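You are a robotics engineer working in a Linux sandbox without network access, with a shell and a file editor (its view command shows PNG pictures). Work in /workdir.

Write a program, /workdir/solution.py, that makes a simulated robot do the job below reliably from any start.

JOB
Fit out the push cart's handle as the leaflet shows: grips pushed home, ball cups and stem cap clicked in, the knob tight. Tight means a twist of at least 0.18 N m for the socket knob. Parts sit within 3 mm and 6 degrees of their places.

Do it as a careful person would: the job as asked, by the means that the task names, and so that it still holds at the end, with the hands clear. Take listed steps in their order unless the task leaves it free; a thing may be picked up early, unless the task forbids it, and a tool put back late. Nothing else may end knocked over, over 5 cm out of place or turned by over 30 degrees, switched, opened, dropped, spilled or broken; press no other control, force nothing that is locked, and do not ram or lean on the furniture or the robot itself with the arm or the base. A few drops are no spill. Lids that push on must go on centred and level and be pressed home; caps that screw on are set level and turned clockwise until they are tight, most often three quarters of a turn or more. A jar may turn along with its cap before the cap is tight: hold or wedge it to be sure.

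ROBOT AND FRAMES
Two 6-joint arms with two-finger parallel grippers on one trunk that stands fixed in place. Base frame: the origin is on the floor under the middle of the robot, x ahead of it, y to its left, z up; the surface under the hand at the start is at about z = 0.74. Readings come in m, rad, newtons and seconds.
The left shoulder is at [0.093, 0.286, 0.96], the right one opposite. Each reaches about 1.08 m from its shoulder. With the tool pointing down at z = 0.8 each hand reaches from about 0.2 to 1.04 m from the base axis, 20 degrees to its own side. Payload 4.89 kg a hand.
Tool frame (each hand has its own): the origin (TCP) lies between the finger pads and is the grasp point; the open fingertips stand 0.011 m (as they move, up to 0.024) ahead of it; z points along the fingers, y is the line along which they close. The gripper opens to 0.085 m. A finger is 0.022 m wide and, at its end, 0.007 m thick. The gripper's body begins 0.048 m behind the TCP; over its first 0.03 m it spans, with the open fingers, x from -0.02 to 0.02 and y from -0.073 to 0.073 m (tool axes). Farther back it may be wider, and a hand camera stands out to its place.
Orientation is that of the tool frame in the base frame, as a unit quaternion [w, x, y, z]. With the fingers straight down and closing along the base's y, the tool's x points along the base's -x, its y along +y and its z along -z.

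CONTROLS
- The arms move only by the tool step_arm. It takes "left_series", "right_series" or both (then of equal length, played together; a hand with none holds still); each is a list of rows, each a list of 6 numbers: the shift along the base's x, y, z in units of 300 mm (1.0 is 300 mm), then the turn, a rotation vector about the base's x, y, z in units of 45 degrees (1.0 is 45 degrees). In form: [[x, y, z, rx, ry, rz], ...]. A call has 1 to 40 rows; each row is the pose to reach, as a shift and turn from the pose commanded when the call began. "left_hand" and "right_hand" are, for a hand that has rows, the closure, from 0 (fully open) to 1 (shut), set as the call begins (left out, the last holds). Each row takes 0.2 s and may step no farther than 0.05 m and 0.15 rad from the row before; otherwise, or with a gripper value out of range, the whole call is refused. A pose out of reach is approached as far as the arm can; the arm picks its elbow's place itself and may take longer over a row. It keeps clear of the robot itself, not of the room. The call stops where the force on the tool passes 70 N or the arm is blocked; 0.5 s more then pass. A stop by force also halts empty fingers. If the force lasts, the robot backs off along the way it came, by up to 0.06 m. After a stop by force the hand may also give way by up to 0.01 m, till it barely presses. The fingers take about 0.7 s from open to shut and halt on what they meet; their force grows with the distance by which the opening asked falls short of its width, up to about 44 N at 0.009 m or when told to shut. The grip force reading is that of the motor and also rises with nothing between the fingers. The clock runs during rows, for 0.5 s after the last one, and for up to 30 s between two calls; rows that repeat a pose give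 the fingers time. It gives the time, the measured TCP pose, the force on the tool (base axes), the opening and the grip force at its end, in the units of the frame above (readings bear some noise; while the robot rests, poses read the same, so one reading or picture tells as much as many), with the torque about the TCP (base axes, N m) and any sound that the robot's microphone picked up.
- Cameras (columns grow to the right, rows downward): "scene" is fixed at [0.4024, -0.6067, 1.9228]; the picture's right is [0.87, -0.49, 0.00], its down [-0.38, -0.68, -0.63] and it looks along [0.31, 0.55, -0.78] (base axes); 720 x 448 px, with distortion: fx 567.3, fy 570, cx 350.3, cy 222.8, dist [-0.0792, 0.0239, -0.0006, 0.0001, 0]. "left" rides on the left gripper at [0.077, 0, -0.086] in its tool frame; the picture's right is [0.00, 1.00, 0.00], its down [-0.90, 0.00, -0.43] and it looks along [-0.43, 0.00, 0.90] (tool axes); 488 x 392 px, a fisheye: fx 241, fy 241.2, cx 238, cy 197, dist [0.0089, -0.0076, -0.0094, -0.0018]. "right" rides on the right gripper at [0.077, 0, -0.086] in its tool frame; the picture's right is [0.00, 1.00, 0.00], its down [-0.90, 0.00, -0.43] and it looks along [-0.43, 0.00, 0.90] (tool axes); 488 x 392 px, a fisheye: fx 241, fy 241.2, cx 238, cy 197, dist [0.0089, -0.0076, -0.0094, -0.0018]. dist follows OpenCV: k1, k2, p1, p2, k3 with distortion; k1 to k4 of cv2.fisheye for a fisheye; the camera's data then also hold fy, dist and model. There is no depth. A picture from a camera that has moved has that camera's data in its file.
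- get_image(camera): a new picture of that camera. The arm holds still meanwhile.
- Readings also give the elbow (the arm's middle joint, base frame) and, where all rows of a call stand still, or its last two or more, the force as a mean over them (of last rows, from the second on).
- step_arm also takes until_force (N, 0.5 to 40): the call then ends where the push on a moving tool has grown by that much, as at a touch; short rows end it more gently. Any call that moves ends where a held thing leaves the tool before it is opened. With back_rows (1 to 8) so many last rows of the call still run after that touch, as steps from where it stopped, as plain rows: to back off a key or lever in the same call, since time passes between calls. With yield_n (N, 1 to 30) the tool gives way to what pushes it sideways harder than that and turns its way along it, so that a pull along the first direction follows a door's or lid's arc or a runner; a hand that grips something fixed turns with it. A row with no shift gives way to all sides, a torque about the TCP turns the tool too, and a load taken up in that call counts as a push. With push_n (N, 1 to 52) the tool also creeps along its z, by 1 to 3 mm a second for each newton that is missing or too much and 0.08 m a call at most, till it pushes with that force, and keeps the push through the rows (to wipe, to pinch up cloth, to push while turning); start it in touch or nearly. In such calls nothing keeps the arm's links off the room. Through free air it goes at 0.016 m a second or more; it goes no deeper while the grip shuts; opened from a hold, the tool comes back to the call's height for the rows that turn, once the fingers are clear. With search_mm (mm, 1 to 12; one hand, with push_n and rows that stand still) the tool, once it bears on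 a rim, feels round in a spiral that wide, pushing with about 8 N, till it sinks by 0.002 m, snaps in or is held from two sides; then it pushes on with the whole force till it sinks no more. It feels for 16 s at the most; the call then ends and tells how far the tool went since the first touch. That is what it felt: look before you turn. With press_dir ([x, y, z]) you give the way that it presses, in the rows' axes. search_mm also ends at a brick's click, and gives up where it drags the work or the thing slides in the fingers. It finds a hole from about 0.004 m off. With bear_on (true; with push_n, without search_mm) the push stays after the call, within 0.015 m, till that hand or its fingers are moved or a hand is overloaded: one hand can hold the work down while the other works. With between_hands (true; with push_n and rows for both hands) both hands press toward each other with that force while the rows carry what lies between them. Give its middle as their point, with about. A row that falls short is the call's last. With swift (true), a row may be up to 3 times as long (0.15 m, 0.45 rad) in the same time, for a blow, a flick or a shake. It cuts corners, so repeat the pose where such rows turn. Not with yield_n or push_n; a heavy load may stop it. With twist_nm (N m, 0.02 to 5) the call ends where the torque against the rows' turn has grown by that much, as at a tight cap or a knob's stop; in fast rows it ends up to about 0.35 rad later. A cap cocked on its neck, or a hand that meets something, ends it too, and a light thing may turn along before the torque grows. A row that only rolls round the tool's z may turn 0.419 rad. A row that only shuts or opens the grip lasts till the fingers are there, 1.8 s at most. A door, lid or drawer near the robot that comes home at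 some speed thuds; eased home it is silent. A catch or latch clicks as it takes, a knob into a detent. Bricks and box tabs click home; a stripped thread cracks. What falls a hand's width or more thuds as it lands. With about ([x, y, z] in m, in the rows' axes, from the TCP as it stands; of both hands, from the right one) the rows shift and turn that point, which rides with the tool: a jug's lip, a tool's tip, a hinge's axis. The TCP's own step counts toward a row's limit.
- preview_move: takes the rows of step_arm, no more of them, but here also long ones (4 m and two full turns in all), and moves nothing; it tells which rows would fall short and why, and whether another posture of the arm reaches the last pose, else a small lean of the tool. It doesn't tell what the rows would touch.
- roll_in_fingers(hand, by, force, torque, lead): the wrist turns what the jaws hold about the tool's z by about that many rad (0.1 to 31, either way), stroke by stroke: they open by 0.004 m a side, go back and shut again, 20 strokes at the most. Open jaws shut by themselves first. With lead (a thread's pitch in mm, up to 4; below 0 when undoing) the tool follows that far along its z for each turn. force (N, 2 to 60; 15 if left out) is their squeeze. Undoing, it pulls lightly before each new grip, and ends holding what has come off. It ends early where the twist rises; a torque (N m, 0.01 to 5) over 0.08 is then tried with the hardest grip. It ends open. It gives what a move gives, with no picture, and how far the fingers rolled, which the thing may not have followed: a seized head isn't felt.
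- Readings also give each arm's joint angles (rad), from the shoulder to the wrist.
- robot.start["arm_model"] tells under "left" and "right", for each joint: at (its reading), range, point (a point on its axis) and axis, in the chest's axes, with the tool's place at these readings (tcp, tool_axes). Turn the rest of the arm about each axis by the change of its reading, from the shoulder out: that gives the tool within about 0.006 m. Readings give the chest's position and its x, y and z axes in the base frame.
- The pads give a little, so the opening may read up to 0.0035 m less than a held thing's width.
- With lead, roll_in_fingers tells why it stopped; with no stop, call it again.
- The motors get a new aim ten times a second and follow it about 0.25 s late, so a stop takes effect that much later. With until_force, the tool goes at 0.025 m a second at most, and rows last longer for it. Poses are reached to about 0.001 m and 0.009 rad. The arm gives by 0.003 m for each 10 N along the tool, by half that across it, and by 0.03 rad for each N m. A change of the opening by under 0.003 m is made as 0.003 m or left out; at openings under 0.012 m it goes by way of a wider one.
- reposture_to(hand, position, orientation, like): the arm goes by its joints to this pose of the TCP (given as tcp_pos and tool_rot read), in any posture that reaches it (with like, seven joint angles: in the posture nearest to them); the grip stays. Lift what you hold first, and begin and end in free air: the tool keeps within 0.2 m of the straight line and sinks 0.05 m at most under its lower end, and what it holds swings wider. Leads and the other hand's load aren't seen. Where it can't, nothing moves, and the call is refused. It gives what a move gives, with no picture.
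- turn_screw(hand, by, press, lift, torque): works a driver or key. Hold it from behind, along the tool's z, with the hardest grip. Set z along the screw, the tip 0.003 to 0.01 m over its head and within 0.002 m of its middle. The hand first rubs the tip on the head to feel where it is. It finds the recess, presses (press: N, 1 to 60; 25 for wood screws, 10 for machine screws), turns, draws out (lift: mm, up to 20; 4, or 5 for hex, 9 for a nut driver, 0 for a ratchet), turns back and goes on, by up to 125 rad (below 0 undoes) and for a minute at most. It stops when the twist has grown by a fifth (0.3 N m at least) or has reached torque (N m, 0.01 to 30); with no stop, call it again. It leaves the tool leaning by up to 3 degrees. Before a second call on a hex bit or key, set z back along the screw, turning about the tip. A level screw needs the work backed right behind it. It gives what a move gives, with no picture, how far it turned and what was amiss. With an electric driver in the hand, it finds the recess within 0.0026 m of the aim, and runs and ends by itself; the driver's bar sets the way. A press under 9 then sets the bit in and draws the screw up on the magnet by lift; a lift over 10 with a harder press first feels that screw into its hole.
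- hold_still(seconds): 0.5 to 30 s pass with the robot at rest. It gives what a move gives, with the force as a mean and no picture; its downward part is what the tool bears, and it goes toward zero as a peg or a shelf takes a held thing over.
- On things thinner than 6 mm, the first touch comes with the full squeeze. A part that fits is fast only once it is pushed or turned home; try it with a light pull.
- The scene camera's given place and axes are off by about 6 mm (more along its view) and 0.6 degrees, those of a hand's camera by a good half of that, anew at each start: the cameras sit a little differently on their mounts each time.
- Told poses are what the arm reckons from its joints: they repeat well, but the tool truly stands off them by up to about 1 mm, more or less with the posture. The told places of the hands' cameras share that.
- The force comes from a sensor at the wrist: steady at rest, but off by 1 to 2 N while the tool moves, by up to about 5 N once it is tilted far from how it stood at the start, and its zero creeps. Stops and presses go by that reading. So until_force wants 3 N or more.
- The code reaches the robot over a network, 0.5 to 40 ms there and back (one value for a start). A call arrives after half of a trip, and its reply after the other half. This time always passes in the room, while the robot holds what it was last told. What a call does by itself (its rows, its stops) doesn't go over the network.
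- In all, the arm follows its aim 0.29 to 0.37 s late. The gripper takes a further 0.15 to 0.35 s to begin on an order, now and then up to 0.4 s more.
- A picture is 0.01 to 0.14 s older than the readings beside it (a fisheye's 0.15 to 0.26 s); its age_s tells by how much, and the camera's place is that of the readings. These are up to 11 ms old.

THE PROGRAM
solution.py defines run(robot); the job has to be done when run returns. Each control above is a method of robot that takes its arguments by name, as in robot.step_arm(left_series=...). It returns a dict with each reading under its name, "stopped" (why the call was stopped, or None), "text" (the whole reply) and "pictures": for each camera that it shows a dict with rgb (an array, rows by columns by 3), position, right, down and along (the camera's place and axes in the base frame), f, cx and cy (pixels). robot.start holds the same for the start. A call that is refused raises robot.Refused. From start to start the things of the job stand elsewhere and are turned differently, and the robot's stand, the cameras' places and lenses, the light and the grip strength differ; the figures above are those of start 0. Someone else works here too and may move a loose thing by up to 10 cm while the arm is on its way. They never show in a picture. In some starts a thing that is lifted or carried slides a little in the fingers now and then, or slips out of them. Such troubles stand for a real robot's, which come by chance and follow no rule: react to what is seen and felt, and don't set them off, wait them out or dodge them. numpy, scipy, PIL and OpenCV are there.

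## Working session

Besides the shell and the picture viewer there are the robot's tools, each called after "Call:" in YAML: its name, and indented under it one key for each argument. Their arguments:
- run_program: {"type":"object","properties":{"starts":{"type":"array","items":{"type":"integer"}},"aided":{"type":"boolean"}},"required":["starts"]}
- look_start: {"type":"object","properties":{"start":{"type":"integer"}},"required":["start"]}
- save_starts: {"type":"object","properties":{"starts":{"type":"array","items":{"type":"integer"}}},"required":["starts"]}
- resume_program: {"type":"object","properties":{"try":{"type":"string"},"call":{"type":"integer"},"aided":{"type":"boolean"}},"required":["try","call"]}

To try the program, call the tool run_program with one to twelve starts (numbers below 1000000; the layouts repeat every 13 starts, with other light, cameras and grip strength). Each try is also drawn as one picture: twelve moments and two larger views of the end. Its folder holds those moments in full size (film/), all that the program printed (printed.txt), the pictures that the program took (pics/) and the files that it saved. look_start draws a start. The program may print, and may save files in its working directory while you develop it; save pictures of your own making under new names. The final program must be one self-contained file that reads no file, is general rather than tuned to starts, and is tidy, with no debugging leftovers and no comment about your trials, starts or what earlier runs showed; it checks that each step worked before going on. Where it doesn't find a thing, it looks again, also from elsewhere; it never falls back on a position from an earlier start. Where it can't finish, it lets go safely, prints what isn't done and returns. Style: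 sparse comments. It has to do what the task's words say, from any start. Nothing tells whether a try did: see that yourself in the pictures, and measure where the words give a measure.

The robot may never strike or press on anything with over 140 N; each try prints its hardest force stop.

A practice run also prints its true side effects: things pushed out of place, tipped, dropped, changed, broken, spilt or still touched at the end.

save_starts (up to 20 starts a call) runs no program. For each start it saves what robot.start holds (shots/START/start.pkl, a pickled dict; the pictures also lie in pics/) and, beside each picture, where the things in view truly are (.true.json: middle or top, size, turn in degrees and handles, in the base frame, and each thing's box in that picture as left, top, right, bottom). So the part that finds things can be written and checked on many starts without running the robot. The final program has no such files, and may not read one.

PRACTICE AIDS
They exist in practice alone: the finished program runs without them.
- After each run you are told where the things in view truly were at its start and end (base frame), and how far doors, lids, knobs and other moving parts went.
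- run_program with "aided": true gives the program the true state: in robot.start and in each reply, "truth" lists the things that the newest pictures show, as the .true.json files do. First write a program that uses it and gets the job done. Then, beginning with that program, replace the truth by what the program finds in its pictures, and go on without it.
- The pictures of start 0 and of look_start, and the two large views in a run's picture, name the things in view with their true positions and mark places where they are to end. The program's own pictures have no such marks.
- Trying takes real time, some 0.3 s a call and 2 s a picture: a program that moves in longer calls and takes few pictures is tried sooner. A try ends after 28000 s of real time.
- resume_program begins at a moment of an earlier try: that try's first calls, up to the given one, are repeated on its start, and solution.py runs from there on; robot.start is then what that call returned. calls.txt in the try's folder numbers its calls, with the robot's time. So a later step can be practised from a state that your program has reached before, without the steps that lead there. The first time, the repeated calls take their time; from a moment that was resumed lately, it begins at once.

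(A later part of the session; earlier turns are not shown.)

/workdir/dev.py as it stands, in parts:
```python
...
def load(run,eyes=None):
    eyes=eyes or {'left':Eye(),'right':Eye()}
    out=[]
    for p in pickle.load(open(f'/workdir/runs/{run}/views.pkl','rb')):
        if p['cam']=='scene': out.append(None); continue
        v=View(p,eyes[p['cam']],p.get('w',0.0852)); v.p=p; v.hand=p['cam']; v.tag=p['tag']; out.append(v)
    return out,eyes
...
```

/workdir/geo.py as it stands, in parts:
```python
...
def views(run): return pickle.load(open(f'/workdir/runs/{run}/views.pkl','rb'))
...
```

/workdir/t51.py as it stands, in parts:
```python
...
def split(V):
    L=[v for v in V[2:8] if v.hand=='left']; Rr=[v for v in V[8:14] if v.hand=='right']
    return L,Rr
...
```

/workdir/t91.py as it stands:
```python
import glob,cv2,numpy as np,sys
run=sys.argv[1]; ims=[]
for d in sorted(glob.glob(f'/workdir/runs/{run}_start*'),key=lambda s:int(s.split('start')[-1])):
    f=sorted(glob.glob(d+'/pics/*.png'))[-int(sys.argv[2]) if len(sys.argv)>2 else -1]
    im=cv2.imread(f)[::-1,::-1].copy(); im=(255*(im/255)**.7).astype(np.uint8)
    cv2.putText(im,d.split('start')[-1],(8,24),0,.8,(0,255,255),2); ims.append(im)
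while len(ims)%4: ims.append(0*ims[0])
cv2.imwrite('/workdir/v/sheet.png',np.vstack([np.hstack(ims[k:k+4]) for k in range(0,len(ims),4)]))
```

Call:
run_program:
  starts: [112,1132,1047,1029,120,121,122,126,127,129]
  aided: true

```text
start 112: the program ran to its end; ended at 950 s after 459 calls; force stops 0; side effects: none; picture: runs/041_start112/film.png
truly, at the start (base frame, m): foam grip middle [0.797, 0.275, 0.756], turned -74.0 degrees; foam grip middle [0.681, 0.034, 0.756], turned -69.0 degrees; golf ball middle [0.911, 0.48, 0.77], turned -87.0 degrees; golf ball middle [0.914, 0.422, 0.77], turned -87.0 degrees; golf ball middle [0.918, 0.364, 0.77], turned -87.0 degrees; golf tee middle [0.923, -0.163, 0.772], turned -82.0 degrees; golf tee middle [0.928, -0.198, 0.772], turned -82.0 degrees; golf tee middle [0.933, -0.234, 0.772], turned -82.0 degrees; score pencil middle [0.937, -0.269, 0.789], turned -82.0 degrees; club brush middle [0.915, -0.12, 0.793], turned -82.0 degrees; console lid middle [0.781, 0.416, 0.752], turned -92.0 degrees; drink holder middle [0.673, 0.413, 0.768], turned -97.0 degrees; umbrella socket middle [0.821, -0.228, 0.758], turned -66.0 degrees; umbrella tube middle [0.695, -0.244, 0.795], turned -75.0 degrees; stem cap middle [0.689, 0.193, 0.747], turned -64.0 degrees; ball cup middle [0.807, 0.507, 0.751], turned -98.0 degrees
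truly, at the end (base frame, m): foam grip middle [0.753, 0.196, 0.791], turned -90.0 degrees; foam grip middle [0.753, -0.016, 0.791], turned 90.0 degrees; golf ball middle [0.809, 0.09, 0.817], turned -147.0 degrees; golf ball middle [0.809, 0.03, 0.817], turned -177.0 degrees; golf ball middle [0.809, 0.15, 0.817], turned -131.0 degrees; golf tee middle [0.87, 0.078, 0.795], turned -113.0 degrees; golf tee middle [0.87, 0.051, 0.795], turned 23.0 degrees; golf tee middle [0.87, 0.023, 0.795], turned 22.0 degrees; score pencil middle [0.869, -0.006, 0.812], turned -54.0 degrees; club brush middle [0.805, -0.006, 0.816], turned -7.0 degrees; console lid middle [0.866, 0.145, 0.795], turned 89.0 degrees; drink holder middle [0.855, 0.251, 0.77], turned -90.0 degrees; umbrella socket middle [0.856, -0.07, 0.808], turned -90.0 degrees; umbrella tube middle [0.856, -0.094, 0.857], turned -61.0 degrees; stem cap middle [0.755, 0.09, 0.817], turned -61.0 degrees; ball cup middle [0.809, 0.03, 0.791], turned -128.0 degrees
The handle is fitted out.

start 1132: the program ran to its end; ended at 926 s after 463 calls; force stops 0; side effects: none; picture: runs/041_start1132/film.png
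truly, at the start (base frame, m): foam grip middle [0.685, 0.16, 0.756], turned -99.0 degrees; foam grip middle [0.664, -0.038, 0.756], turned -60.0 degrees; golf ball middle [0.92, 0.521, 0.77], turned -89.0 degrees; golf ball middle [0.921, 0.463, 0.77], turned -89.0 degrees; golf ball middle [0.922, 0.405, 0.77], turned -89.0 degrees; golf tee middle [0.984, -0.223, 0.772], turned -114.0 degrees; golf tee middle [0.969, -0.256, 0.772], turned -114.0 degrees; golf tee middle [0.954, -0.289, 0.772], turned -114.0 degrees; score pencil middle [0.939, -0.321, 0.789], turned -114.0 degrees; club brush middle [1.0, -0.184, 0.793], turned -114.0 degrees; console lid middle [0.772, 0.395, 0.752], turned -89.0 degrees; drink holder middle [0.657, 0.427, 0.768], turned -89.0 degrees; umbrella socket middle [0.86, -0.166, 0.758], turned -111.0 degrees; umbrella tube middle [0.774, -0.138, 0.795], turned -87.0 degrees; stem cap middle [0.657, 0.261, 0.747], turned -83.0 degrees; ball cup middle [0.77, 0.492, 0.751], turned -54.0 degrees
truly, at the end (base frame, m): foam grip middle [0.753, 0.196, 0.791], turned 90.0 degrees; foam grip middle [0.753, -0.016, 0.791], turned -90.0 degrees; golf ball middle [0.809, 0.09, 0.817], turned -134.0 degrees; golf ball middle [0.809, 0.03, 0.817], turned -179.0 degrees; golf ball middle [0.809, 0.15, 0.817], turned -149.0 degrees; golf tee middle [0.868, 0.078, 0.795], turned -115.0 degrees; golf tee middle [0.87, 0.05, 0.795], turned -70.0 degrees; golf tee middle [0.869, 0.023, 0.795], turned 20.0 degrees; score pencil middle [0.869, -0.007, 0.812], turned -98.0 degrees; club brush middle [0.805, -0.006, 0.816], turned -39.0 degrees; console lid middle [0.866, 0.145, 0.795], turned 90.0 degrees; drink holder middle [0.855, 0.251,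 0.771], turned -90.0 degrees; umbrella socket middle [0.855, -0.071, 0.808], turned -89.0 degrees; umbrella tube middle [0.856, -0.094, 0.857], turned -88.0 degrees; stem cap middle [0.755, 0.09, 0.817], turned -93.0 degrees; ball cup middle [0.809, 0.03, 0.791], turned -86.0 degrees
The handle is fitted out.

start 1047: the program ran to its end; ended at 885 s after 450 calls; force stops 0; side effects: none; picture: runs/041_start1047/film.png
truly, at the start (base frame, m): foam grip middle [0.64, 0.141, 0.756], turned -83.0 degrees; foam grip middle [0.695, -0.06, 0.756], turned -81.0 degrees; golf ball middle [0.932, 0.476, 0.77], turned -98.0 degrees; golf ball middle [0.923, 0.419, 0.77], turned -98.0 degrees; golf ball middle [0.914, 0.362, 0.77], turned -98.0 degrees; golf tee middle [0.932, -0.126, 0.772], turned -92.0 degrees; golf tee middle [0.931, -0.162, 0.772], turned -92.0 degrees; golf tee middle [0.929, -0.198, 0.772], turned -92.0 degrees; score pencil middle [0.927, -0.233, 0.789], turned -92.0 degrees; club brush middle [0.932, -0.084, 0.793], turned -92.0 degrees; console lid middle [0.76, 0.489, 0.752], turned -84.0 degrees; drink holder middle [0.765, 0.34, 0.768], turned -84.0 degrees; umbrella socket middle [0.852, -0.15, 0.758], turned -93.0 degrees; umbrella tube middle [0.756, -0.159, 0.795], turned -87.0 degrees; stem cap middle [0.657, 0.267, 0.747], turned -75.0 degrees; ball cup middle [0.835, 0.502, 0.751], turned -98.0 degrees
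truly, at the end (base frame, m): foam grip middle [0.753, 0.196, 0.791], turned 90.0 degrees; foam grip middle [0.753, -0.016, 0.791], turned -90.0 degrees; golf ball middle [0.809, 0.09, 0.817], turned -143.0 degrees; golf ball middle [0.809, 0.03, 0.817], turned 171.0 degrees; golf ball middle [0.809, 0.15, 0.817], turned -144.0 degrees; golf tee middle [0.868, 0.077, 0.795], turned -107.0 degrees; golf tee middle [0.868, 0.05, 0.795], turned -62.0 degrees; golf tee middle [0.869, 0.021, 0.795], turned 27.0 degrees; score pencil middle [0.869, -0.007, 0.812], turned -78.0 degrees; club brush middle [0.805, -0.007, 0.816], turned -32.0 degrees; console lid middle [0.866, 0.144, 0.795], turned 90.0 degrees; drink holder middle [0.855, 0.251, 0.77], turned -90.0 degrees; umbrella socket middle [0.854, -0.071, 0.808], turned -90.0 degrees; umbrella tube middle [0.855, -0.095, 0.857], turned -88.0 degrees; stem cap middle [0.755, 0.09, 0.817], turned -90.0 degrees; ball cup middle [0.809, 0.03, 0.791], turned -126.0 degrees
The handle is fitted out.

start 1029: the program ran to its end; ended at 954 s after 466 calls; force stops 0; side effects: none; picture: runs/041_start1029/film.png
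truly, at the start (base frame, m): foam grip middle [0.659, 0.149, 0.756], turned -90.0 degrees; foam grip middle [0.701, -0.045, 0.756], turned -68.0 degrees; golf ball middle [1.005, 0.506, 0.77], turned -124.0 degrees; golf ball middle [0.972, 0.459, 0.77], turned -124.0 degrees; golf ball middle [0.939, 0.411, 0.77], turned -124.0 degrees; golf tee middle [0.913, -0.153, 0.772], turned -87.0 degrees; golf tee middle [0.915, -0.189, 0.772], turned -87.0 degrees; golf tee middle [0.916, -0.225, 0.772], turned -87.0 degrees; score pencil middle [0.917, -0.261, 0.789], turned -87.0 degrees; club brush middle [0.909, -0.111, 0.793], turned -87.0 degrees; console lid middle [0.709, 0.476, 0.752], turned -74.0 degrees; drink holder middle [0.756, 0.323, 0.768], turned -65.0 degrees; umbrella socket middle [0.824, -0.211, 0.758], turned -75.0 degrees; umbrella tube middle [0.734, -0.228, 0.795], turned -70.0 degrees; stem cap middle [0.718, 0.22, 0.747], turned -65.0 degrees; ball cup middle [0.803, 0.51, 0.751], turned -120.0 degrees
truly, at the end (base frame, m): foam grip middle [0.753, 0.196, 0.791], turned 90.0 degrees; foam grip middle [0.753, -0.016, 0.791], turned 90.0 degrees; golf ball middle [0.809, 0.09, 0.817], turned -154.0 degrees; golf ball middle [0.809, 0.03, 0.817], turned 176.0 degrees; golf ball middle [0.809, 0.15, 0.817], turned 175.0 degrees; golf tee middle [0.869, 0.077, 0.795], turned -102.0 degrees; golf tee middle [0.869, 0.051, 0.795], turned 18.0 degrees; golf tee middle [0.869, 0.021, 0.795], turned 16.0 degrees; score pencil middle [0.869, -0.006, 0.812], turned -72.0 degrees; club brush middle [0.805, -0.007, 0.816], turned -30.0 degrees; console lid middle [0.866, 0.144, 0.795], turned 90.0 degrees; drink holder middle [0.855, 0.251,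 0.771], turned -90.0 degrees; umbrella socket middle [0.855, -0.07, 0.808], turned -90.0 degrees; umbrella tube middle [0.855, -0.095, 0.857], turned -55.0 degrees; stem cap middle [0.755, 0.09, 0.817], turned -82.0 degrees; ball cup middle [0.809, 0.03, 0.791], turned -149.0 degrees
The handle is fitted out.

start 120: the program ran to its end; ended at 964 s after 487 calls; force stops 0; side effects: none; picture: runs/041_start120/film.png
truly, at the start (base frame, m): foam grip middle [0.669, 0.115, 0.756], turned -87.0 degrees; foam grip middle [0.646, -0.015, 0.756], turned -102.0 degrees; golf ball middle [0.99, 0.457, 0.77], turned -63.0 degrees; golf ball middle [1.016, 0.405, 0.77], turned -63.0 degrees; golf ball middle [1.043, 0.354, 0.77], turned -63.0 degrees; golf tee middle [0.919, -0.135, 0.772], turned -96.0 degrees; golf tee middle [0.916, -0.17, 0.772], turned -96.0 degrees; golf tee middle [0.912, -0.206, 0.772], turned -96.0 degrees; score pencil middle [0.907, -0.241, 0.789], turned -96.0 degrees; club brush middle [0.922, -0.092, 0.793], turned -96.0 degrees; console lid middle [0.778, 0.43, 0.752], turned -89.0 degrees; drink holder middle [0.671, 0.421, 0.768], turned -105.0 degrees; umbrella socket middle [0.75, -0.198, 0.758], turned -109.0 degrees; umbrella tube middle [0.637, -0.245, 0.795], turned -93.0 degrees; stem cap middle [0.667, 0.202, 0.747], turned -99.0 degrees; ball cup middle [0.854, 0.522, 0.751], turned -105.0 degrees
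truly, at the end (base frame, m): foam grip middle [0.753, 0.196, 0.791], turned 90.0 degrees; foam grip middle [0.753, -0.016, 0.791], turned -90.0 degrees; golf ball middle [0.809, 0.09, 0.817], turned -48.0 degrees; golf ball middle [0.809, 0.03, 0.817], turned -93.0 degrees; golf ball middle [0.809, 0.15, 0.817], turned -108.0 degrees; golf tee middle [0.87, 0.078, 0.795], turned -111.0 degrees; golf tee middle [0.868, 0.05, 0.795], turned -67.0 degrees; golf tee middle [0.87, 0.023, 0.795], turned 24.0 degrees; score pencil middle [0.869, -0.007, 0.812], turned -81.0 degrees; club brush middle [0.805, -0.007, 0.816], turned -14.0 degrees; console lid middle [0.866, 0.145, 0.795], turned 90.0 degrees; drink holder middle [0.855, 0.251, 0.77], turned -90.0 degrees; umbrella socket middle [0.855, -0.07, 0.808], turned -88.0 degrees; umbrella tube middle [0.856, -0.094, 0.857], turned -78.0 degrees; stem cap middle [0.755, 0.09, 0.817], turned -97.0 degrees; ball cup middle [0.809, 0.03, 0.791], turned -150.0 degrees
The handle is fitted out.

start 121: the program ran to its end; ended at 943 s after 452 calls; force stops 0; side effects: none; picture: runs/041_start121/film.png
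truly, at the start (base frame, m): foam grip middle [0.69, 0.152, 0.756], turned -102.0 degrees; foam grip middle [0.678, 0.016, 0.756], turned -70.0 degrees; golf ball middle [0.964, 0.406, 0.77], turned -93.0 degrees; golf ball middle [0.961, 0.348, 0.77], turned -93.0 degrees; golf ball middle [0.957, 0.29, 0.77], turned -93.0 degrees; golf tee middle [0.93, -0.172, 0.772], turned -104.0 degrees; golf tee middle [0.921, -0.207, 0.772], turned -104.0 degrees; golf tee middle [0.913, -0.242, 0.772], turned -104.0 degrees; score pencil middle [0.903, -0.276, 0.789], turned -104.0 degrees; club brush middle [0.938, -0.13, 0.793], turned -104.0 degrees; console lid middle [0.775, 0.419, 0.752], turned -92.0 degrees; drink holder middle [0.68, 0.426, 0.768], turned -92.0 degrees; umbrella socket middle [0.805, -0.16, 0.758], turned -80.0 degrees; umbrella tube middle [0.75, -0.261, 0.795], turned -61.0 degrees; stem cap middle [0.735, 0.309, 0.747], turned -73.0 degrees; ball cup middle [0.759, 0.532, 0.751], turned -92.0 degrees
truly, at the end (base frame, m): foam grip middle [0.753, -0.016, 0.791], turned 90.0 degrees; foam grip middle [0.753, 0.196, 0.791], turned -90.0 degrees; golf ball middle [0.809, 0.09, 0.817], turned -153.0 degrees; golf ball middle [0.809, 0.03, 0.817], turned 176.0 degrees; golf ball middle [0.809, 0.15, 0.817], turned -138.0 degrees; golf tee middle [0.869, 0.077, 0.795], turned -103.0 degrees; golf tee middle [0.869, 0.05, 0.795], turned -75.0 degrees; golf tee middle [0.869, 0.021, 0.795], turned 13.0 degrees; score pencil middle [0.869, -0.007, 0.812], turned -98.0 degrees; club brush middle [0.805, -0.007, 0.816], turned -28.0 degrees; console lid middle [0.866, 0.145, 0.795], turned 90.0 degrees; drink holder middle [0.855, 0.251, 0.77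], turned -90.0 degrees; umbrella socket middle [0.855, -0.071, 0.808], turned -90.0 degrees; umbrella tube middle [0.856, -0.094, 0.857], turned -45.0 degrees; stem cap middle [0.755, 0.09, 0.817], turned -104.0 degrees; ball cup middle [0.809, 0.03, 0.791], turned -122.0 degrees
The handle is fitted out.

start 122: the program ran to its end; ended at 896 s after 465 calls; force stops 0; side effects: none; picture: runs/041_start122/film.png
truly, at the start (base frame, m): foam grip middle [0.79, 0.268, 0.756], turned -81.0 degrees; foam grip middle [0.663, 0.036, 0.756], turned -119.0 degrees; golf ball middle [0.915, 0.417, 0.77], turned -90.0 degrees; golf ball middle [0.915, 0.359, 0.77], turned -90.0 degrees; golf ball middle [0.915, 0.301, 0.77], turned -90.0 degrees; golf tee middle [0.988, -0.104, 0.772], turned -118.0 degrees; golf tee middle [0.971, -0.136, 0.772], turned -118.0 degrees; golf tee middle [0.954, -0.167, 0.772], turned -118.0 degrees; score pencil middle [0.936, -0.198, 0.789], turned -118.0 degrees; club brush middle [1.007, -0.066, 0.793], turned -118.0 degrees; console lid middle [0.773, 0.442, 0.752], turned -99.0 degrees; drink holder middle [0.677, 0.441, 0.768], turned -104.0 degrees; umbrella socket middle [0.848, -0.191, 0.758], turned -73.0 degrees; umbrella tube middle [0.7, -0.279, 0.795], turned -84.0 degrees; stem cap middle [0.705, 0.303, 0.747], turned -123.0 degrees; ball cup middle [0.87, 0.492, 0.751], turned -61.0 degrees
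truly, at the end (base frame, m): foam grip middle [0.753, 0.196, 0.791], turned -90.0 degrees; foam grip middle [0.753, -0.016, 0.791], turned -90.0 degrees; golf ball middle [0.809, 0.09, 0.817], turned -135.0 degrees; golf ball middle [0.809, 0.03, 0.817], turned -180.0 degrees; golf ball middle [0.809, 0.15, 0.817], turned -135.0 degrees; golf tee middle [0.87, 0.078, 0.795], turned -120.0 degrees; golf tee middle [0.869, 0.05, 0.795], turned -74.0 degrees; golf tee middle [0.869, 0.022, 0.795], turned -88.0 degrees; score pencil middle [0.869, -0.006, 0.812], turned -102.0 degrees; club brush middle [0.805, -0.006, 0.816], turned -59.0 degrees; console lid middle [0.867, 0.144, 0.795], turned 90.0 degrees; drink holder middle [0.855, 0.251, 0.77], turned -90.0 degrees; umbrella socket middle [0.855, -0.071, 0.808], turned -90.0 degrees; umbrella tube middle [0.856, -0.094, 0.857], turned -69.0 degrees; stem cap middle [0.755, 0.09, 0.817], turned -139.0 degrees; ball cup middle [0.809, 0.03, 0.791], turned -90.0 degrees
The handle is fitted out.

start 126: the program ran to its end; ended at 1057 s after 539 calls; force stops 0; side effects: none; picture: runs/041_start126/film.png
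truly, at the start (base frame, m): foam grip middle [0.688, 0.171, 0.756], turned -97.0 degrees; foam grip middle [0.68, 0.021, 0.756], turned -64.0 degrees; golf ball middle [1.004, 0.427, 0.77], turned -127.0 degrees; golf ball middle [0.969, 0.38, 0.77], turned -127.0 degrees; golf ball middle [0.934, 0.334, 0.77], turned -127.0 degrees; golf tee middle [0.921, -0.202, 0.772], turned -87.0 degrees; golf tee middle [0.922, -0.238, 0.772], turned -87.0 degrees; golf tee middle [0.924, -0.274, 0.772], turned -87.0 degrees; score pencil middle [0.925, -0.309, 0.789], turned -87.0 degrees; club brush middle [0.917, -0.159, 0.793], turned -87.0 degrees; console lid middle [0.777, 0.407, 0.752], turned -100.0 degrees; drink holder middle [0.685, 0.402, 0.768], turned -90.0 degrees; umbrella socket middle [0.772, -0.133, 0.758], turned -73.0 degrees; umbrella tube middle [0.758, -0.295, 0.795], turned -112.0 degrees; stem cap middle [0.686, 0.304, 0.747], turned -60.0 degrees; ball cup middle [0.844, 0.507, 0.751], turned -83.0 degrees
truly, at the end (base frame, m): foam grip middle [0.753, -0.016, 0.791], turned -90.0 degrees; foam grip middle [0.753, 0.196, 0.791], turned -90.0 degrees; golf ball middle [0.809, 0.09, 0.817], turned -157.0 degrees; golf ball middle [0.809, 0.03, 0.817], turned 173.0 degrees; golf ball middle [0.809, 0.15, 0.817], turned -172.0 degrees; golf tee middle [0.869, 0.078, 0.795], turned -101.0 degrees; golf tee middle [0.869, 0.049, 0.795], turned -20.0 degrees; golf tee middle [0.869, 0.022, 0.795], turned 35.0 degrees; score pencil middle [0.869, -0.007, 0.812], turned -72.0 degrees; club brush middle [0.805, -0.007, 0.816], turned -12.0 degrees; console lid middle [0.866, 0.145, 0.795], turned 90.0 degrees; drink holder middle [0.855, 0.251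, 0.77], turned -90.0 degrees; umbrella socket middle [0.854, -0.071, 0.808], turned -90.0 degrees; umbrella tube middle [0.854, -0.095, 0.857], turned -96.0 degrees; stem cap middle [0.755, 0.09, 0.817], turned -120.0 degrees; ball cup middle [0.809, 0.03, 0.791], turned -143.0 degrees
The handle is fitted out.

start 127: the program ran to its end; ended at 991 s after 480 calls; force stops 0; side effects: none; picture: runs/041_start127/film.png
truly, at the start (base frame, m): foam grip middle [0.694, 0.141, 0.756], turned -95.0 degrees; foam grip middle [0.674, -0.051, 0.756], turned -84.0 degrees; golf ball middle [1.001, 0.413, 0.77], turned -86.0 degrees; golf ball middle [1.006, 0.355, 0.77], turned -86.0 degrees; golf ball middle [1.01, 0.297, 0.77], turned -86.0 degrees; golf tee middle [0.945, -0.194, 0.772], turned -85.0 degrees; golf tee middle [0.948, -0.23, 0.772], turned -85.0 degrees; golf tee middle [0.952, -0.266, 0.772], turned -85.0 degrees; score pencil middle [0.954, -0.301, 0.789], turned -84.0 degrees; club brush middle [0.94, -0.152, 0.793], turned -84.0 degrees; console lid middle [0.729, 0.459, 0.752], turned -121.0 degrees; drink holder middle [0.738, 0.32, 0.768], turned -88.0 degrees; umbrella socket middle [0.846, -0.273, 0.758], turned -63.0 degrees; umbrella tube middle [0.758, -0.144, 0.795], turned -57.0 degrees; stem cap middle [0.655, 0.323, 0.747], turned -86.0 degrees; ball cup middle [0.928, 0.469, 0.751], turned -129.0 degrees
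truly, at the end (base frame, m): foam grip middle [0.753, -0.016, 0.791], turned -90.0 degrees; foam grip middle [0.753, 0.196, 0.791], turned 90.0 degrees; golf ball middle [0.809, 0.09, 0.817], turned -56.0 degrees; golf ball middle [0.809, 0.03, 0.817], turned -86.0 degrees; golf ball middle [0.809, 0.15, 0.817], turned -130.0 degrees; golf tee middle [0.869, 0.077, 0.795], turned -99.0 degrees; golf tee middle [0.87, 0.049, 0.795], turned -70.0 degrees; golf tee middle [0.869, 0.023, 0.795], turned 7.0 degrees; score pencil middle [0.869, -0.006, 0.812], turned -53.0 degrees; club brush middle [0.805, -0.006, 0.816], turned -9.0 degrees; console lid middle [0.866, 0.145, 0.795], turned 90.0 degrees; drink holder middle [0.855, 0.251, 0.77], turned -90.0 degrees; umbrella socket middle [0.855, -0.071, 0.808], turned -90.0 degrees; umbrella tube middle [0.855, -0.094, 0.857], turned -57.0 degrees; stem cap middle [0.755, 0.09, 0.817], turned -97.0 degrees; ball cup middle [0.809, 0.03, 0.791], turned -152.0 degrees
The handle is fitted out.

start 129: the program ran to its end; ended at 1239 s after 565 calls; force stops 0; side effects: none; picture: runs/041_start129/film.png
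truly, at the start (base frame, m): foam grip middle [0.679, 0.166, 0.756], turned -111.0 degrees; foam grip middle [0.705, 0.0, 0.756], turned -80.0 degrees; golf ball middle [0.95, 0.485, 0.77], turned -94.0 degrees; golf ball middle [0.946, 0.427, 0.77], turned -94.0 degrees; golf ball middle [0.942, 0.369, 0.77], turned -94.0 degrees; golf tee middle [0.915, -0.084, 0.772], turned -81.0 degrees; golf tee middle [0.921, -0.119, 0.772], turned -81.0 degrees; golf tee middle [0.926, -0.155, 0.772], turned -81.0 degrees; score pencil middle [0.93, -0.19, 0.789], turned -81.0 degrees; club brush middle [0.907, -0.042, 0.793], turned -81.0 degrees; console lid middle [0.717, 0.46, 0.752], turned -90.0 degrees; drink holder middle [0.749, 0.322, 0.768], turned -86.0 degrees; umbrella socket middle [0.834, -0.244, 0.758], turned -99.0 degrees; umbrella tube middle [0.734, -0.269, 0.795], turned -121.0 degrees; stem cap middle [0.673, 0.325, 0.747], turned -77.0 degrees; ball cup middle [0.8, 0.543, 0.751], turned -57.0 degrees
truly, at the end (base frame, m): foam grip middle [0.753, 0.196, 0.791], turned 90.0 degrees; foam grip middle [0.753, -0.016, 0.791], turned -90.0 degrees; golf ball middle [0.809, 0.09, 0.817], turned -154.0 degrees; golf ball middle [0.809, 0.03, 0.817], turned 176.0 degrees; golf ball middle [0.809, 0.15, 0.817], turned -139.0 degrees; golf tee middle [0.87, 0.078, 0.795], turned -112.0 degrees; golf tee middle [0.87, 0.051, 0.795], turned 24.0 degrees; golf tee middle [0.87, 0.023, 0.795], turned 24.0 degrees; score pencil middle [0.87, -0.006, 0.812], turned -66.0 degrees; club brush middle [0.805, -0.006, 0.816], turned -125.0 degrees; console lid middle [0.866, 0.145, 0.795], turned 90.0 degrees; drink holder middle [0.855, 0.251, 0.77], turned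 -90.0 degrees; umbrella socket middle [0.855, -0.07, 0.808], turned -90.0 degrees; umbrella tube middle [0.855, -0.094, 0.857], turned -106.0 degrees; stem cap middle [0.755, 0.09, 0.817], turned -90.0 degrees; ball cup middle [0.809, 0.03, 0.791], turned -89.0 degrees
The handle is fitted out.
```

```bash
cd /workdir && mkdir -p old/v041 && cp p?_*.py hooks.py old/v041/; for d in runs/041_start*; do echo "== $d $(head -1 $d/log.txt)"; grep -E "TROUBLE|missing \['|inspected|refound|left the tool|thud|GAVE|dropped" $d/log.txt | cut -c1-190; done; python3 t91.py 041 2
```

```text
== runs/041_start1029 BRIGHT False
   > inspected golf ball [0.8091, 0.0905, 0.8173] 3 ([0.8089, 0.0905, 0.8186], 0) ('TRUE', ([0.809, 0.09, 0.817], 0))
== runs/041_start1047 BRIGHT False
== runs/041_start112 BRIGHT False
   > TROUBLE the ball cup has moved
   > inspected ball cup [0.9522, 0.2619, 0.7511] 3 ([0.953, 0.2612, 0.7512], 0) ('TRUE', ([0.809, 0.03, 0.791], 0))
   > refound ball cup [0.953, 0.2612, 0.7512] 0 TRUE ([0.809, 0.03, 0.791], 0)
   > TROUBLE the ball cup has moved
== runs/041_start1132 BRIGHT False
== runs/041_start120 BRIGHT True
   > inspected ball cup [0.8617, 0.4043, 0.7511] 3 ([0.8617, 0.4043, 0.7512], 0) ('TRUE', ([0.862, 0.405, 0.751], 0))
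   > refound ball cup [0.8617, 0.4043, 0.7512] 0 TRUE ([0.862, 0.405, 0.751], 0)
   > TROUBLE the ball cup has moved
   > inspected golf ball [0.8088, 0.0892, 0.8164] 3 ([0.8085, 0.0891, 0.8182], 0) ('TRUE', ([0.809, 0.09, 0.817], 2))
   > inspected golf tee [0.869, 0.0496, 0.7935] 3 ([0.868, 0.0499, 0.796], 2) ('TRUE', ([0.868, 0.05, 0.795], 2))
== runs/041_start121 BRIGHT True
   > inspected foam grip [0.6625, 0.2341, 0.7566] 3 ([0.6625, 0.2342, 0.7567], 0) ('TRUE', ([0.662, 0.234, 0.757], 126))
   > refound foam grip [0.6625, 0.2342, 0.7567] 0 TRUE ([0.662, 0.234, 0.757], 126)
   > TROUBLE the foam grip has moved
   > inspected golf ball [0.8095, 0.0892, 0.817] 3 ([0.8097, 0.0893, 0.819], 0) ('TRUE', ([0.809, 0.09, 0.817], 1))
== runs/041_start122 BRIGHT True
   > inspected golf tee [0.8694, 0.0503, 0.7938] 3 ([0.8689, 0.0494, 0.7958], 1) ('TRUE', ([0.869, 0.05, 0.795], 1))
   > inspected drink holder [0.6769, 0.3466, 0.7682] 3 ([0.6775, 0.3473, 0.7679], 0) ('TRUE', ([0.677, 0.347, 0.768], 0))
   > refound drink holder [0.6775, 0.3473, 0.7679] 0 TRUE ([0.677, 0.347, 0.768], 0)
   > TROUBLE the drink holder has moved
== runs/041_start126 BRIGHT True
   > inspected golf ball [0.8095, 0.0893, 0.8167] 3 ([0.8092, 0.0894, 0.8185], 0) ('TRUE', ([0.809, 0.09, 0.817], 1))
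   > inspected golf tee [0.8692, 0.0515, 0.7948] 3 None ('TRUE', ([0.87, 0.05, 0.795], 4))
   > TROUBLE the golf tee does not sit in its place
   > inspected golf tee [0.8722, 0.0545, 0.794] 3 ([0.8696, 0.0499, 0.7956], 5) ('TRUE', ([0.87, 0.05, 0.795], 4))
   > refound golf tee [0.8696, 0.0499, 0.7956] 5 TRUE ([0.87, 0.05, 0.795], 4)
   > inspected golf tee [0.8691, 0.0222, 0.795] 3 ([0.8688, 0.0222, 0.7961], 2) ('TRUE', ([0.869, 0.022, 0.795], 2))
== runs/041_start127 BRIGHT True
   > inspected golf ball [0.8101, 0.0905, 0.816] 3 ([0.8096, 0.0904, 0.8179], 0) ('TRUE', ([0.809, 0.09, 0.817], 0))
   > inspected golf tee [0.8691, 0.0226, 0.794] 3 ([0.8702, 0.0233, 0.796], 3) ('TRUE', ([0.869, 0.023, 0.795], 4))
== runs/041_start129 BRIGHT True
   > inspected foam grip [0.7125, 0.0778, 0.7565] 3 ([0.713, 0.078, 0.7567], 0) ('TRUE', ([0.712, 0.078, 0.756], 30))
   > refound foam grip [0.713, 0.078, 0.7567] 0 TRUE ([0.712, 0.078, 0.756], 30)
   > TROUBLE the foam grip has moved
   > inspected foam grip [0.7104, 0.0717, 0.7565] 3 ([0.7104, 0.0715, 0.7567], 0) ('TRUE', ([0.71, 0.071, 0.756], 30))
   > refound foam grip [0.7104, 0.0715, 0.7567] 0 TRUE ([0.71, 0.071, 0.756], 30)
   > inspected foam grip [0.7078, 0.0653, 0.7565] 3 ([0.7081, 0.0653, 0.7567], 0) ('TRUE', ([0.707, 0.065, 0.756], 30))
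   > refound foam grip [0.7081, 0.0653, 0.7567] 0 TRUE ([0.707, 0.065, 0.756], 30)
   > inspected foam grip [0.7073, 0.0573, 0.7565] 3 ([0.7076, 0.0575, 0.7567], 0) ('TRUE', ([0.707, 0.057, 0.756], 30))
   > refound foam grip [0.7076, 0.0575, 0.7567] 0 TRUE ([0.707, 0.057, 0.756], 30)
   > inspected golf tee [0.8686, 0.0784, 0.7939] 3 ([0.8709, 0.0783, 0.7953], 5) ('TRUE', ([0.87, 0.078, 0.795], 5))
   > inspected golf tee [0.8684, 0.0506, 0.794] 3 ([0.8699, 0.0511, 0.7966], 6) ('TRUE', ([0.87, 0.051, 0.795], 5))
```

View /workdir/v/sheet.png

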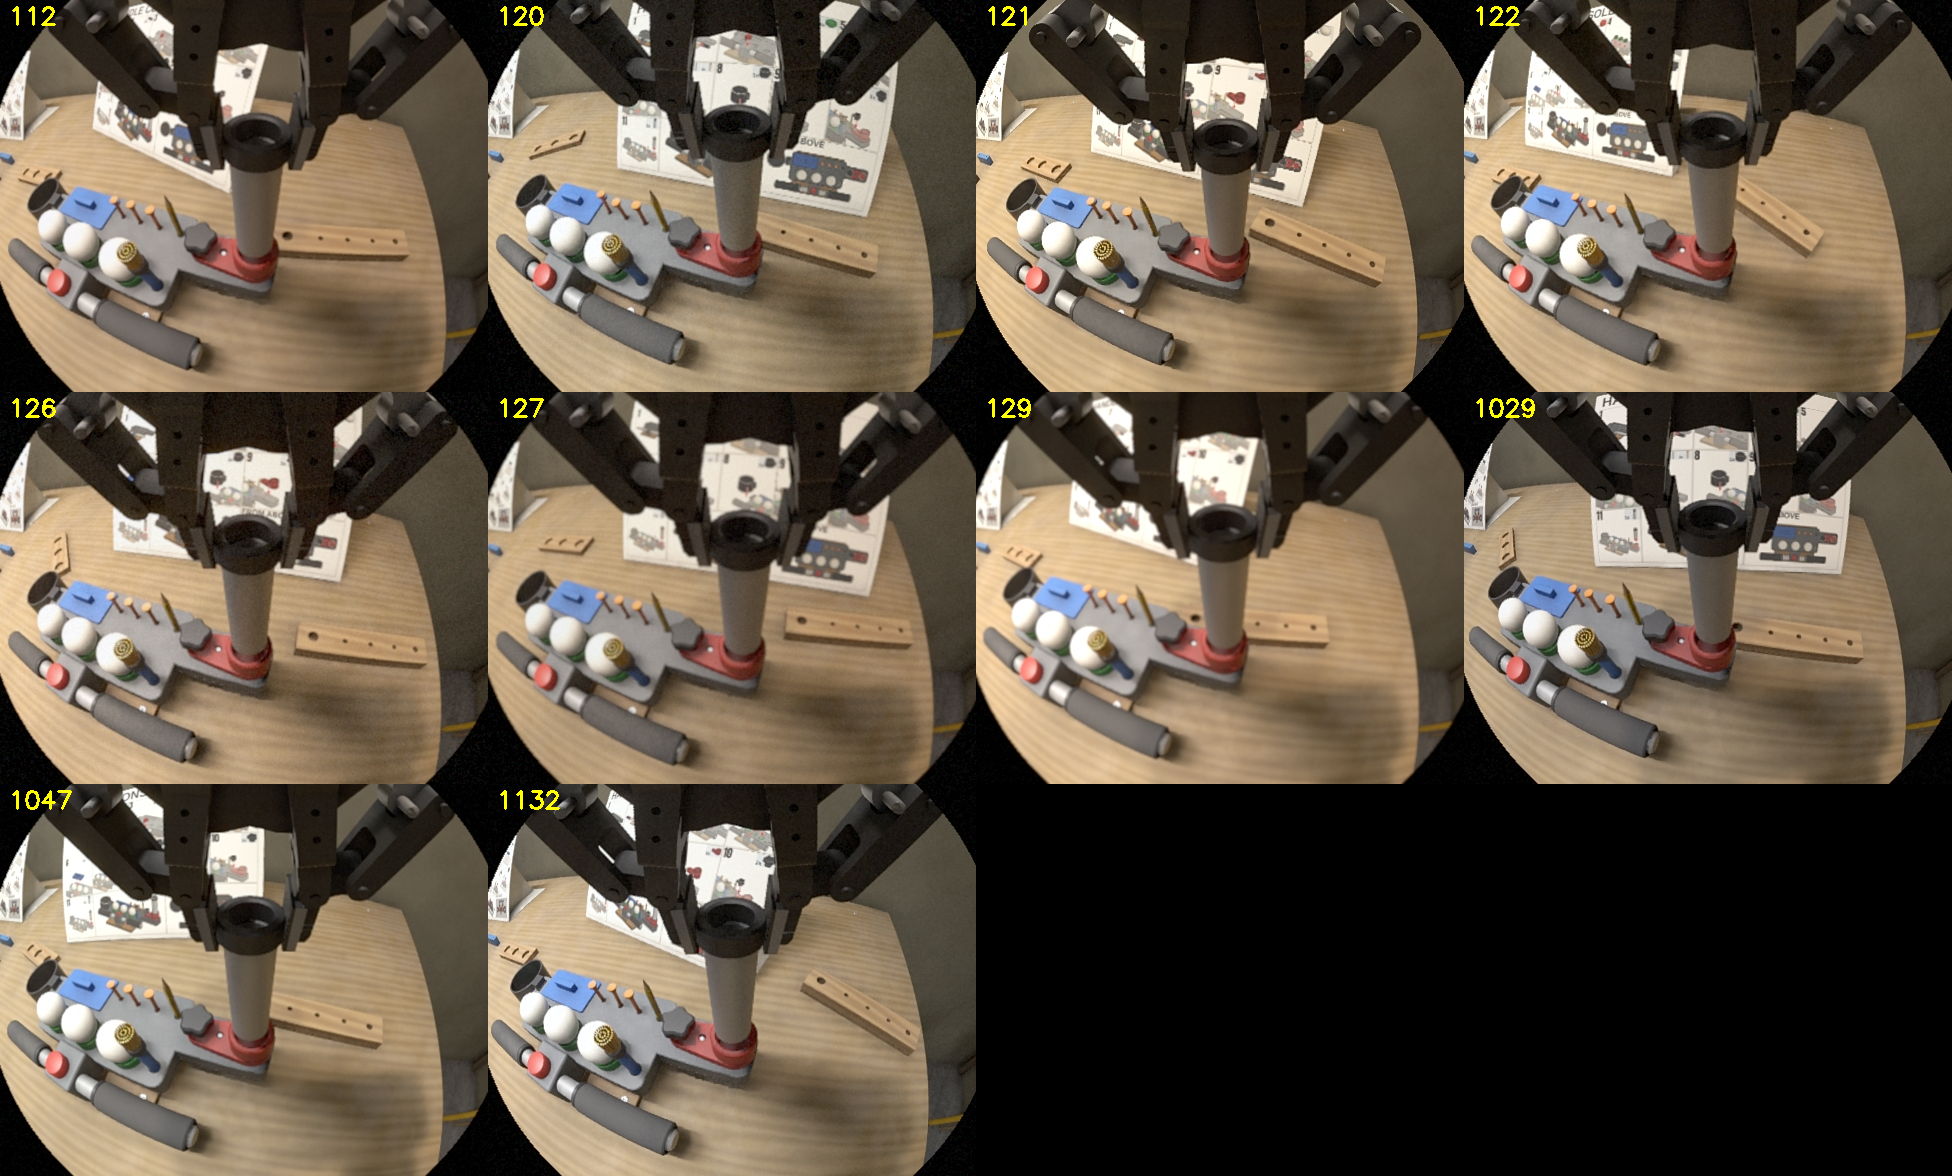

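```bash
cd /workdir && python3 - <<'E'
import pickle,glob,collections
for d in sorted(glob.glob('runs/041_start*')):
    V=pickle.load(open(d+'/views.pkl','rb')); T=V[-1]['truth']
    print(d[-5:],[(t['name'].split()[-1],t['tilt']) for t in T if 'ball' not in t['name'].split()[-1] and 'grip' not in t['name'] and t['tilt']>0])
print(T[5])
E
grep -n "drag\|=====\|TROUBLE" runs/041_start129/log.txt | head -14 | cut -c1-200; sed -n '/    def drag/,/    def short/p' p7_job.py; sed -n '/^def plan_drag/,/^def [a-z_]*(/p' p6_plan.py
```

```text
t1029 [('tee', 1), ('tee', 4), ('tee', 1), ('holder', 3)]
t1047 [('tee', 2), ('holder', 3)]
rt112 [('tee', 2), ('tee', 4), ('tee', 5), ('holder', 3)]
t1132 [('tee', 2), ('tee', 4), ('tee', 5), ('holder', 4)]
rt120 [('tee', 5), ('tee', 2), ('tee', 3), ('holder', 3)]
rt121 [('tee', 1), ('tee', 3), ('tee', 1), ('holder', 3)]
rt122 [('tee', 4), ('tee', 1), ('holder', 3)]
rt126 [('tee', 2), ('holder', 3)]
rt127 [('tee', 2), ('tee', 4), ('holder', 3)]
rt129 [('tee', 5), ('tee', 5), ('tee', 4), ('holder', 3)]
{'name': 'golf tee', 'centre': [0.87, 0.078, 0.795], 'size': [0.011, 0.011, 0.054], 'yaw': -112.0, 'tilt': 5, 'foot_top_z': [0.767, 0.823]}
32:   > ===== aside drink holder left 15.0 [0.853, 0.3799, 0.7401] [0, 0] 0
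51:   > ===== foam grip left 8.5 0.76 [0, 0]
87:   > ===== aside foam grip left 6.8 [0.6517, 0.032, 0.7568] [0, 0] 0
105:   > ===== foam grip right 15.0 0.63 [0, 0]
142:   > TROUBLE the foam grip has moved
143:   > ===== drag foam grip left [0.7129, 0.0785, 0.7976] 0 [-14.14 -14.14   0.  ]
178:   > ===== drag foam grip left [0.7104, 0.072, 0.7976] 0 [-14.14 -14.14   0.  ]
214:   > ===== drag foam grip left [0.7081, 0.0658, 0.7976] 0 [-10.   -17.32   0.  ]
251:   > ===== aside foam grip right 1.7 [0.6517, 0.077, 0.7568] [0, 0] 0
271:   > ===== foam grip right 15.0 0.61 [0, 0]
303:   > ===== stem cap left 15.0 1.21 [0, 0]
334:   > ===== ball cup left 15.0 1.26 [0, 0]
365:   > ===== ball cup left 8.1 1.38 [0, 0]
392:   > ===== ball cup left 15.0 1.57 [0, 0]
    def drag(self, part):
        """Draws a hemmed-in part into the open under the fingertips; returns whether there was a way to."""
        plan = plan_drag(self.hands, part, self.things(but=[part]), self.corner[0])
        if plan:
            hand, tool, shift = plan
            log("===== drag", part.kind.name, hand.side, tool[:3, 3], round(180 - tilt_of(tool)), shift * 1e3)
            part.failures.append(tool)
            self.travel(hand, *raised(tool, 30), 0)
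            hand.feel(*raised(tool, -10), 4)
            hand.play(hand.line(hand.tool, shifted(hand.tool, shift), 4 * MM), push_n=5, press_dir=[0, 0, -1])
            hand.move(*raised(hand.tool, 5, 45), stride=0.01)
            part.pose, part.lost = shifted(part.pose, shift), True
        return bool(plan)

    # ------------------------------------------------------------ seating

    def short(self, hand, goal):
def plan_drag(hands, part, things, edge):
    """A hand, its pose and a level shift with which it draws a part out into the open; or None."""
    skin, options = part.kind.shape.skin(4 * MM), []
    needed = min(clearance(skin, [part.pose], things) - 1.5 * MM, MM)

    def hemmed(shift):
        place = part.middle + shift
        reach = min(norm((place - hand.base)[:2]) for hand in hands)
        room = clearance(skin, raised(shifted(part.pose, shift), 0, 25, 50), things, 0.06)
        return -60 * room + 25 * max(reach - 0.86, 0) + 60 * max(edge + 0.1 - place[0], 0) + 3 * norm(shift)

    for way in map(heading, np.arange(0, 360, 15) * DEG):
        rolls = part.fallen * (part.kind is not SOCKETS) * norm(np.cross(way, part.pose[:3, 2]))
        for far in range(5, 81, 5):
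            if clearance(skin, [shifted(part.pose, way * far * MM)], things) < needed:
                break
            options += [(hemmed(way * far * MM) + 0.5 * rolls, way * far * MM)] * (far % 20 == 0)
    free = ((hand, tool) for tool, _ in sorted(touches(part), key=lambda entry: entry[1]) for hand in hands
            if all(map(hand.reaches, raised(tool, 0, 60)))
            and hand_room(hand, raised(tool, 0, 12, 25, 40), 0, things) > TIGHT
            and sum(kinship(tool, failure) for failure in part.failures) < 0.7)
    stances = list(itertools.islice(free, 24))
    for (_, shift), (hand, tool) in itertools.product(sorted(options, key=lambda entry: entry[0])[:20], stances):
        track = [shifted(tool, share * shift) for share in np.linspace(0.1, 1, 10)]
        track += raised(track[-1], 20, 40)
        if all(map(hand.reaches, track)) and hand_room(hand, track, 0, things) > TIGHT:
            return hand, tool, shift
    return None


def crowding(part, plan, others, gap):
```

```bash
cd /workdir && cat > t97.py <<'E'
import pickle,glob,collections,os
C=collections.defaultdict(collections.Counter); odd=[]
for d in sorted(glob.glob('runs/0*_start*')):
    if not os.path.exists(d+'/views.pkl') or 'fitted out' not in open(d+'/printed.txt').read(): continue
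    try: V=pickle.load(open(d+'/views.pkl','rb'))
    except Exception: continue
    T=V[-1].get('truth') or []
    if not any('tube' in t['name'] and t['centre'][2]>.85 for t in T): continue
    for t in T:
        k=t['name'].split()[-1]
        if k in('ball','grip'): continue
        C[k][t['tilt']]+=1
        if t['tilt']>=6: odd.append((d,k,t['tilt'],t['centre']))
for k in C: print(k,sorted(C[k].items()))
print(odd)
E
time python3 t97.py
```

```text
tee [(0, 25), (1, 31), (2, 34), (3, 77), (4, 48), (5, 30), (6, 4), (86, 5)]
pencil [(0, 85)]
brush [(0, 85)]
lid [(0, 85)]
holder [(0, 10), (3, 72), (4, 3)]
socket [(0, 85)]
tube [(0, 85)]
cap [(0, 85)]
cup [(0, 85), (29, 1)]
[('runs/018_start23', 'tee', 86, [0.975, -0.237, 0.743]), ('runs/018_start24', 'tee', 86, [0.85, -0.071, 0.743]), ('runs/018_start28', 'tee', 86, [0.874, -0.136, 0.743]), ('runs/018_start33', 'tee', 86, [0.867, -0.086, 0.743]), ('runs/022_start51', 'tee', 6, [0.87, 0.078, 0.795]), ('runs/023_start60', 'tee', 6, [0.869, 0.079, 0.795]), ('runs/023_start65', 'tee', 6, [0.869, 0.048, 0.795]), ('runs/024_start75', 'tee', 86, [0.966, -0.177, 0.743]), ('runs/024_start77', 'tee', 6, [0.869, 0.048, 0.795]), ('runs/025_start84', 'cup', 29, [0.866, 0.174, 0.783])]
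real	0m7.135s
user	0m1.125s
sys	0m3.085s
```

```bash
cd /workdir && grep -n "^TEE\b\|^TEE =\|^TEES\|^DECK\|^SUNK" -A2 p2_models.py p1_geometry.py | cut -c1-200; awk '/===== golf tee/{c++} c==1' runs/041_start129/log.txt | head -34 | cut -c1-200; awk '/===== golf tee/{c++} c==2' runs/041_start129/log.txt | sed -n 12,26p | cut -c1-200
```

```text
p2_models.py:40:DECK = BENCH + 50 * MM
p2_models.py-41-BAR_X, BAR_Z, BAR_END, COLLAR = -56, 3.6, 158.2, 56
p2_models.py-42-
--
p2_models.py:82:TEE = Shape([lathe((0.8, 0), (2.1, 6), (2.1, 45)), lathe((2.1, 44), (5.4, 53), (5.4, 54))], [], "orange", 2)
p2_models.py-83-PENCIL = Shape([rod(3.2, 0, 74), lathe((3.2, 73.5), (0.5, 88))], [], "yellow")
p2_models.py-84-BRUSH = Shape([rod(5.8, 0, 52), rod(5.8, 51, 69), rod(8.7, 68, 77), rod(8.1, 76, 96)], [], "blue")
--
p2_models.py:95:SUNK = Shape([rod(30, 0, 19)])
p2_models.py-96-SPECK = Shape([sphere(10, 60)])
p2_models.py-97-STUDS = Shape([rod(4.5, 20, 30, x=-54), rod(3.5, 0, 21, x=46, y=-130), rod(3, 0, 10, x=46, y=-152)], [], "grey")
--
p2_models.py:131:TEES = Kind("golf tee", TEE, [at(60, y, -22) for y in (-12, -40, -68)], 22, 10.8, (0, 0, 53), 38, rest=5, pitches=STEEP)
p2_models.py-132-PENCILS = Kind("pencil", PENCIL, [at(60, -96, -22)], 22, 7, (0, 0, 64), 48, rest=5, pitches=STEEP)
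p2_models.py-133-BRUSHES = Kind("brush", BRUSH, [at(-4, -96, -22)], 22, 17.6, (0, 0, 72), 58, rest=5, pitches=STEEP)
   > ===== golf tee right 8.2 1.09 [-15, -15]
295 l 14  t 702.6 [0.6198, 0.4597, 1.0002] F [0.2, -0.3, 0.7] M [0.05, 0.08, -0.01] w 0.016 0.0
296 r 15 {right_hand: 0.78} t 706.3 [0.9139, -0.0864, 0.8397] F [0.0, 0.4, -0.1] M [-0.03, -0.01, -0.02] w 0.0188 0.1
297 look right
   > sighted golf tee [-0.04  0.12  0.01 14.34 18.83 -0.  ] 0.56
298 r 1  t 707.3 [0.915, -0.0864, 0.8337] F [0.0, 0.1, 0.5] M [-0.04, 0.0, -0.01] w 0.0188 0.1
299 r 4 {until_force: 6} t 709.2 [0.9149, -0.0862, 0.8102] F [0.0, 0.3, 0.7] M [-0.05, 0.0, -0.02] w 0.0188 0.1
300 r 1 {right_hand: 1.0} t 710.5 [0.9149, -0.0863, 0.8102] F [0.0, 0.5, 0.6] M [-0.06, -0.01, -0.01] w 0.0108 22.5
   > grasp miss [-0.28 -0.2  -0.57  1.64 -0.27  4.39] 0.0108
301 r 3  t 711.8 [0.9148, -0.0864, 0.8336] F [-0.6, 0.7, -0.6] M [-0.06, -0.1, -0.06] w 0.0108 23.0
302 r 20  t 716.9 [0.8652, 0.077, 0.869] F [-0.2, -1.0, -0.1] M [0.15, -0.03, 0.04] w 0.0108 23.0
303 look right
   > held [-0.23  0.53  0.01 -1.   -1.98 -0.  ] 0.87
   > TRUE slide [0.0, -0.0, -0.0] tilt 0 pitch 16
   > console [ 0.06 -0.14 -0.08  0.    0.    0.  ] 0.8
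304 r 4 {until_force: 5} t 718.6 [0.8665, 0.0765, 0.8568] F [-0.2, 0.0, 0.5] M [-0.01, 0.0, -0.01] w 0.0108 22.6
305 r 6 {until_force: 3} t 720.5 [0.8665, 0.0767, 0.8499] F [0.1, 1.1, 1.4] M [-0.14, 0.06, -0.03] w 0.0108 22.5
306 r 6 {until_force: 4} t 722.2 [0.8663, 0.0769, 0.833] F [0.3, 0.4, 1.7] M [-0.02, 0.0, -0.03] w 0.0108 22.8
   | stopped in row 6 (right hand): touch
   > first touch True 0.95 [ 0.04 -0.26 -0.94  1.56  3.56 -4.47]
307 r 1 {right_hand: 0.8} t 723.5 [0.8662, 0.0768, 0.8329] F [-0.1, -0.1, 0.5] M [0.02, 0.01, -0.02] w 0.0172 0.1
308 r 6  t 725.5 [0.8663, 0.0769, 0.8786] F [0.1, 0.3, -0.3] M [-0.01, 0.0, -0.03] w 0.0172 0.1
309 look right
   > seated [ 0.22 -0.08  0.01  2.12  3.58 -0.  ] 0.33 0.39
310 r 14  t 729.2 [0.62, -0.3798, 0.9996] F [-0.4, 0.6, 0.3] M [-0.09, -0.04, -0.03] w 0.0172 0.1
311 l 20 {left_hand: 0.0} t 734.0 [0.848, 0.0436, 0.8592] F [0.3, 0.6, 1.6] M [-0.09, 0.09, -0.01] w 0.0852 0.0
312 look left
313 l 22 {left_hand: 0.0} t 739.1 [0.8432, 0.0782, 0.8583] F [0.0, 0.9, 1.4] M [-0.15, 0.03, 0.01] w 0.0852 0.2
314 look left
315 l 18 {left_hand: 0.0} t 743.4 [0.8684, 0.0532, 0.8591] F [1.1, 0.1, 1.3] M [-0.05, 0.19, -0.01] w 0.0852 0.0
316 look left
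   >   rough [0.8613, 0.0942, 0.7676] 56 0.35
   >   rough [0.8608, 0.0958, 0.7664] 137 0.35
   >   rough [0.87, 0.0586, 0.7647] 45 0.35
325 look right
   > held [-0.16 -0.54 -0.   19.43 -0.99  0.  ] 0.83
   > TRUE slide [1.0, -0.0, -1.0] tilt 2 pitch 27
   > console [-0.12 -0.01 -0.02  0.    0.    0.  ] 0.73
326 r 4 {until_force: 5} t 766.3 [0.8681, 0.0444, 0.8573] F [0.7, 0.6, 0.2] M [-0.07, 0.08, 0.04] w 0.0108 23.0
327 r 1  t 767.2 [0.8674, 0.0451, 0.8565] F [-0.4, 0.3, -0.3] M [0.0, -0.07, -0.04] w 0.0108 22.8
328 r 1  t 768.1 [0.868, 0.0443, 0.8568] F [0.3, 0.4, -0.3] M [-0.03, 0.03, -0.01] w 0.0108 23.0
329 r 6 {until_force: 3} t 770.0 [0.8679, 0.0443, 0.8506] F [-0.2, -0.1, -0.5] M [0.06, -0.04, -0.01] w 0.0108 22.7
330 r 6 {until_force: 4} t 771.7 [0.8681, 0.0448, 0.8333] F [0.3, 1.0, 1.2] M [-0.1, -0.08, -0.03] w 0.0108 22.9
   | stopped in row 6 (right hand): touch
   > first touch True 0.9 [-0.41 -0.21 -0.88 -4.19 -2.43 -1.23]
331 r 1 {right_hand: 0.8} t 773.5 [0.8679, 0.0449, 0.8332] F [0.2, 0.5, -0.1] M [-0.05, 0.0, 0.0] w 0.0164 0.1
332 r 6  t 775.4 [0.868, 0.045, 0.8784] F [0.2, 0.0, -1.5] M [0.1, -0.02, 0.0] w 0.0164 0.2
333 look right
   > seated [ 0.65  0.41  0.05 -5.98  9.78 -0.  ] 0.28 0.67
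```

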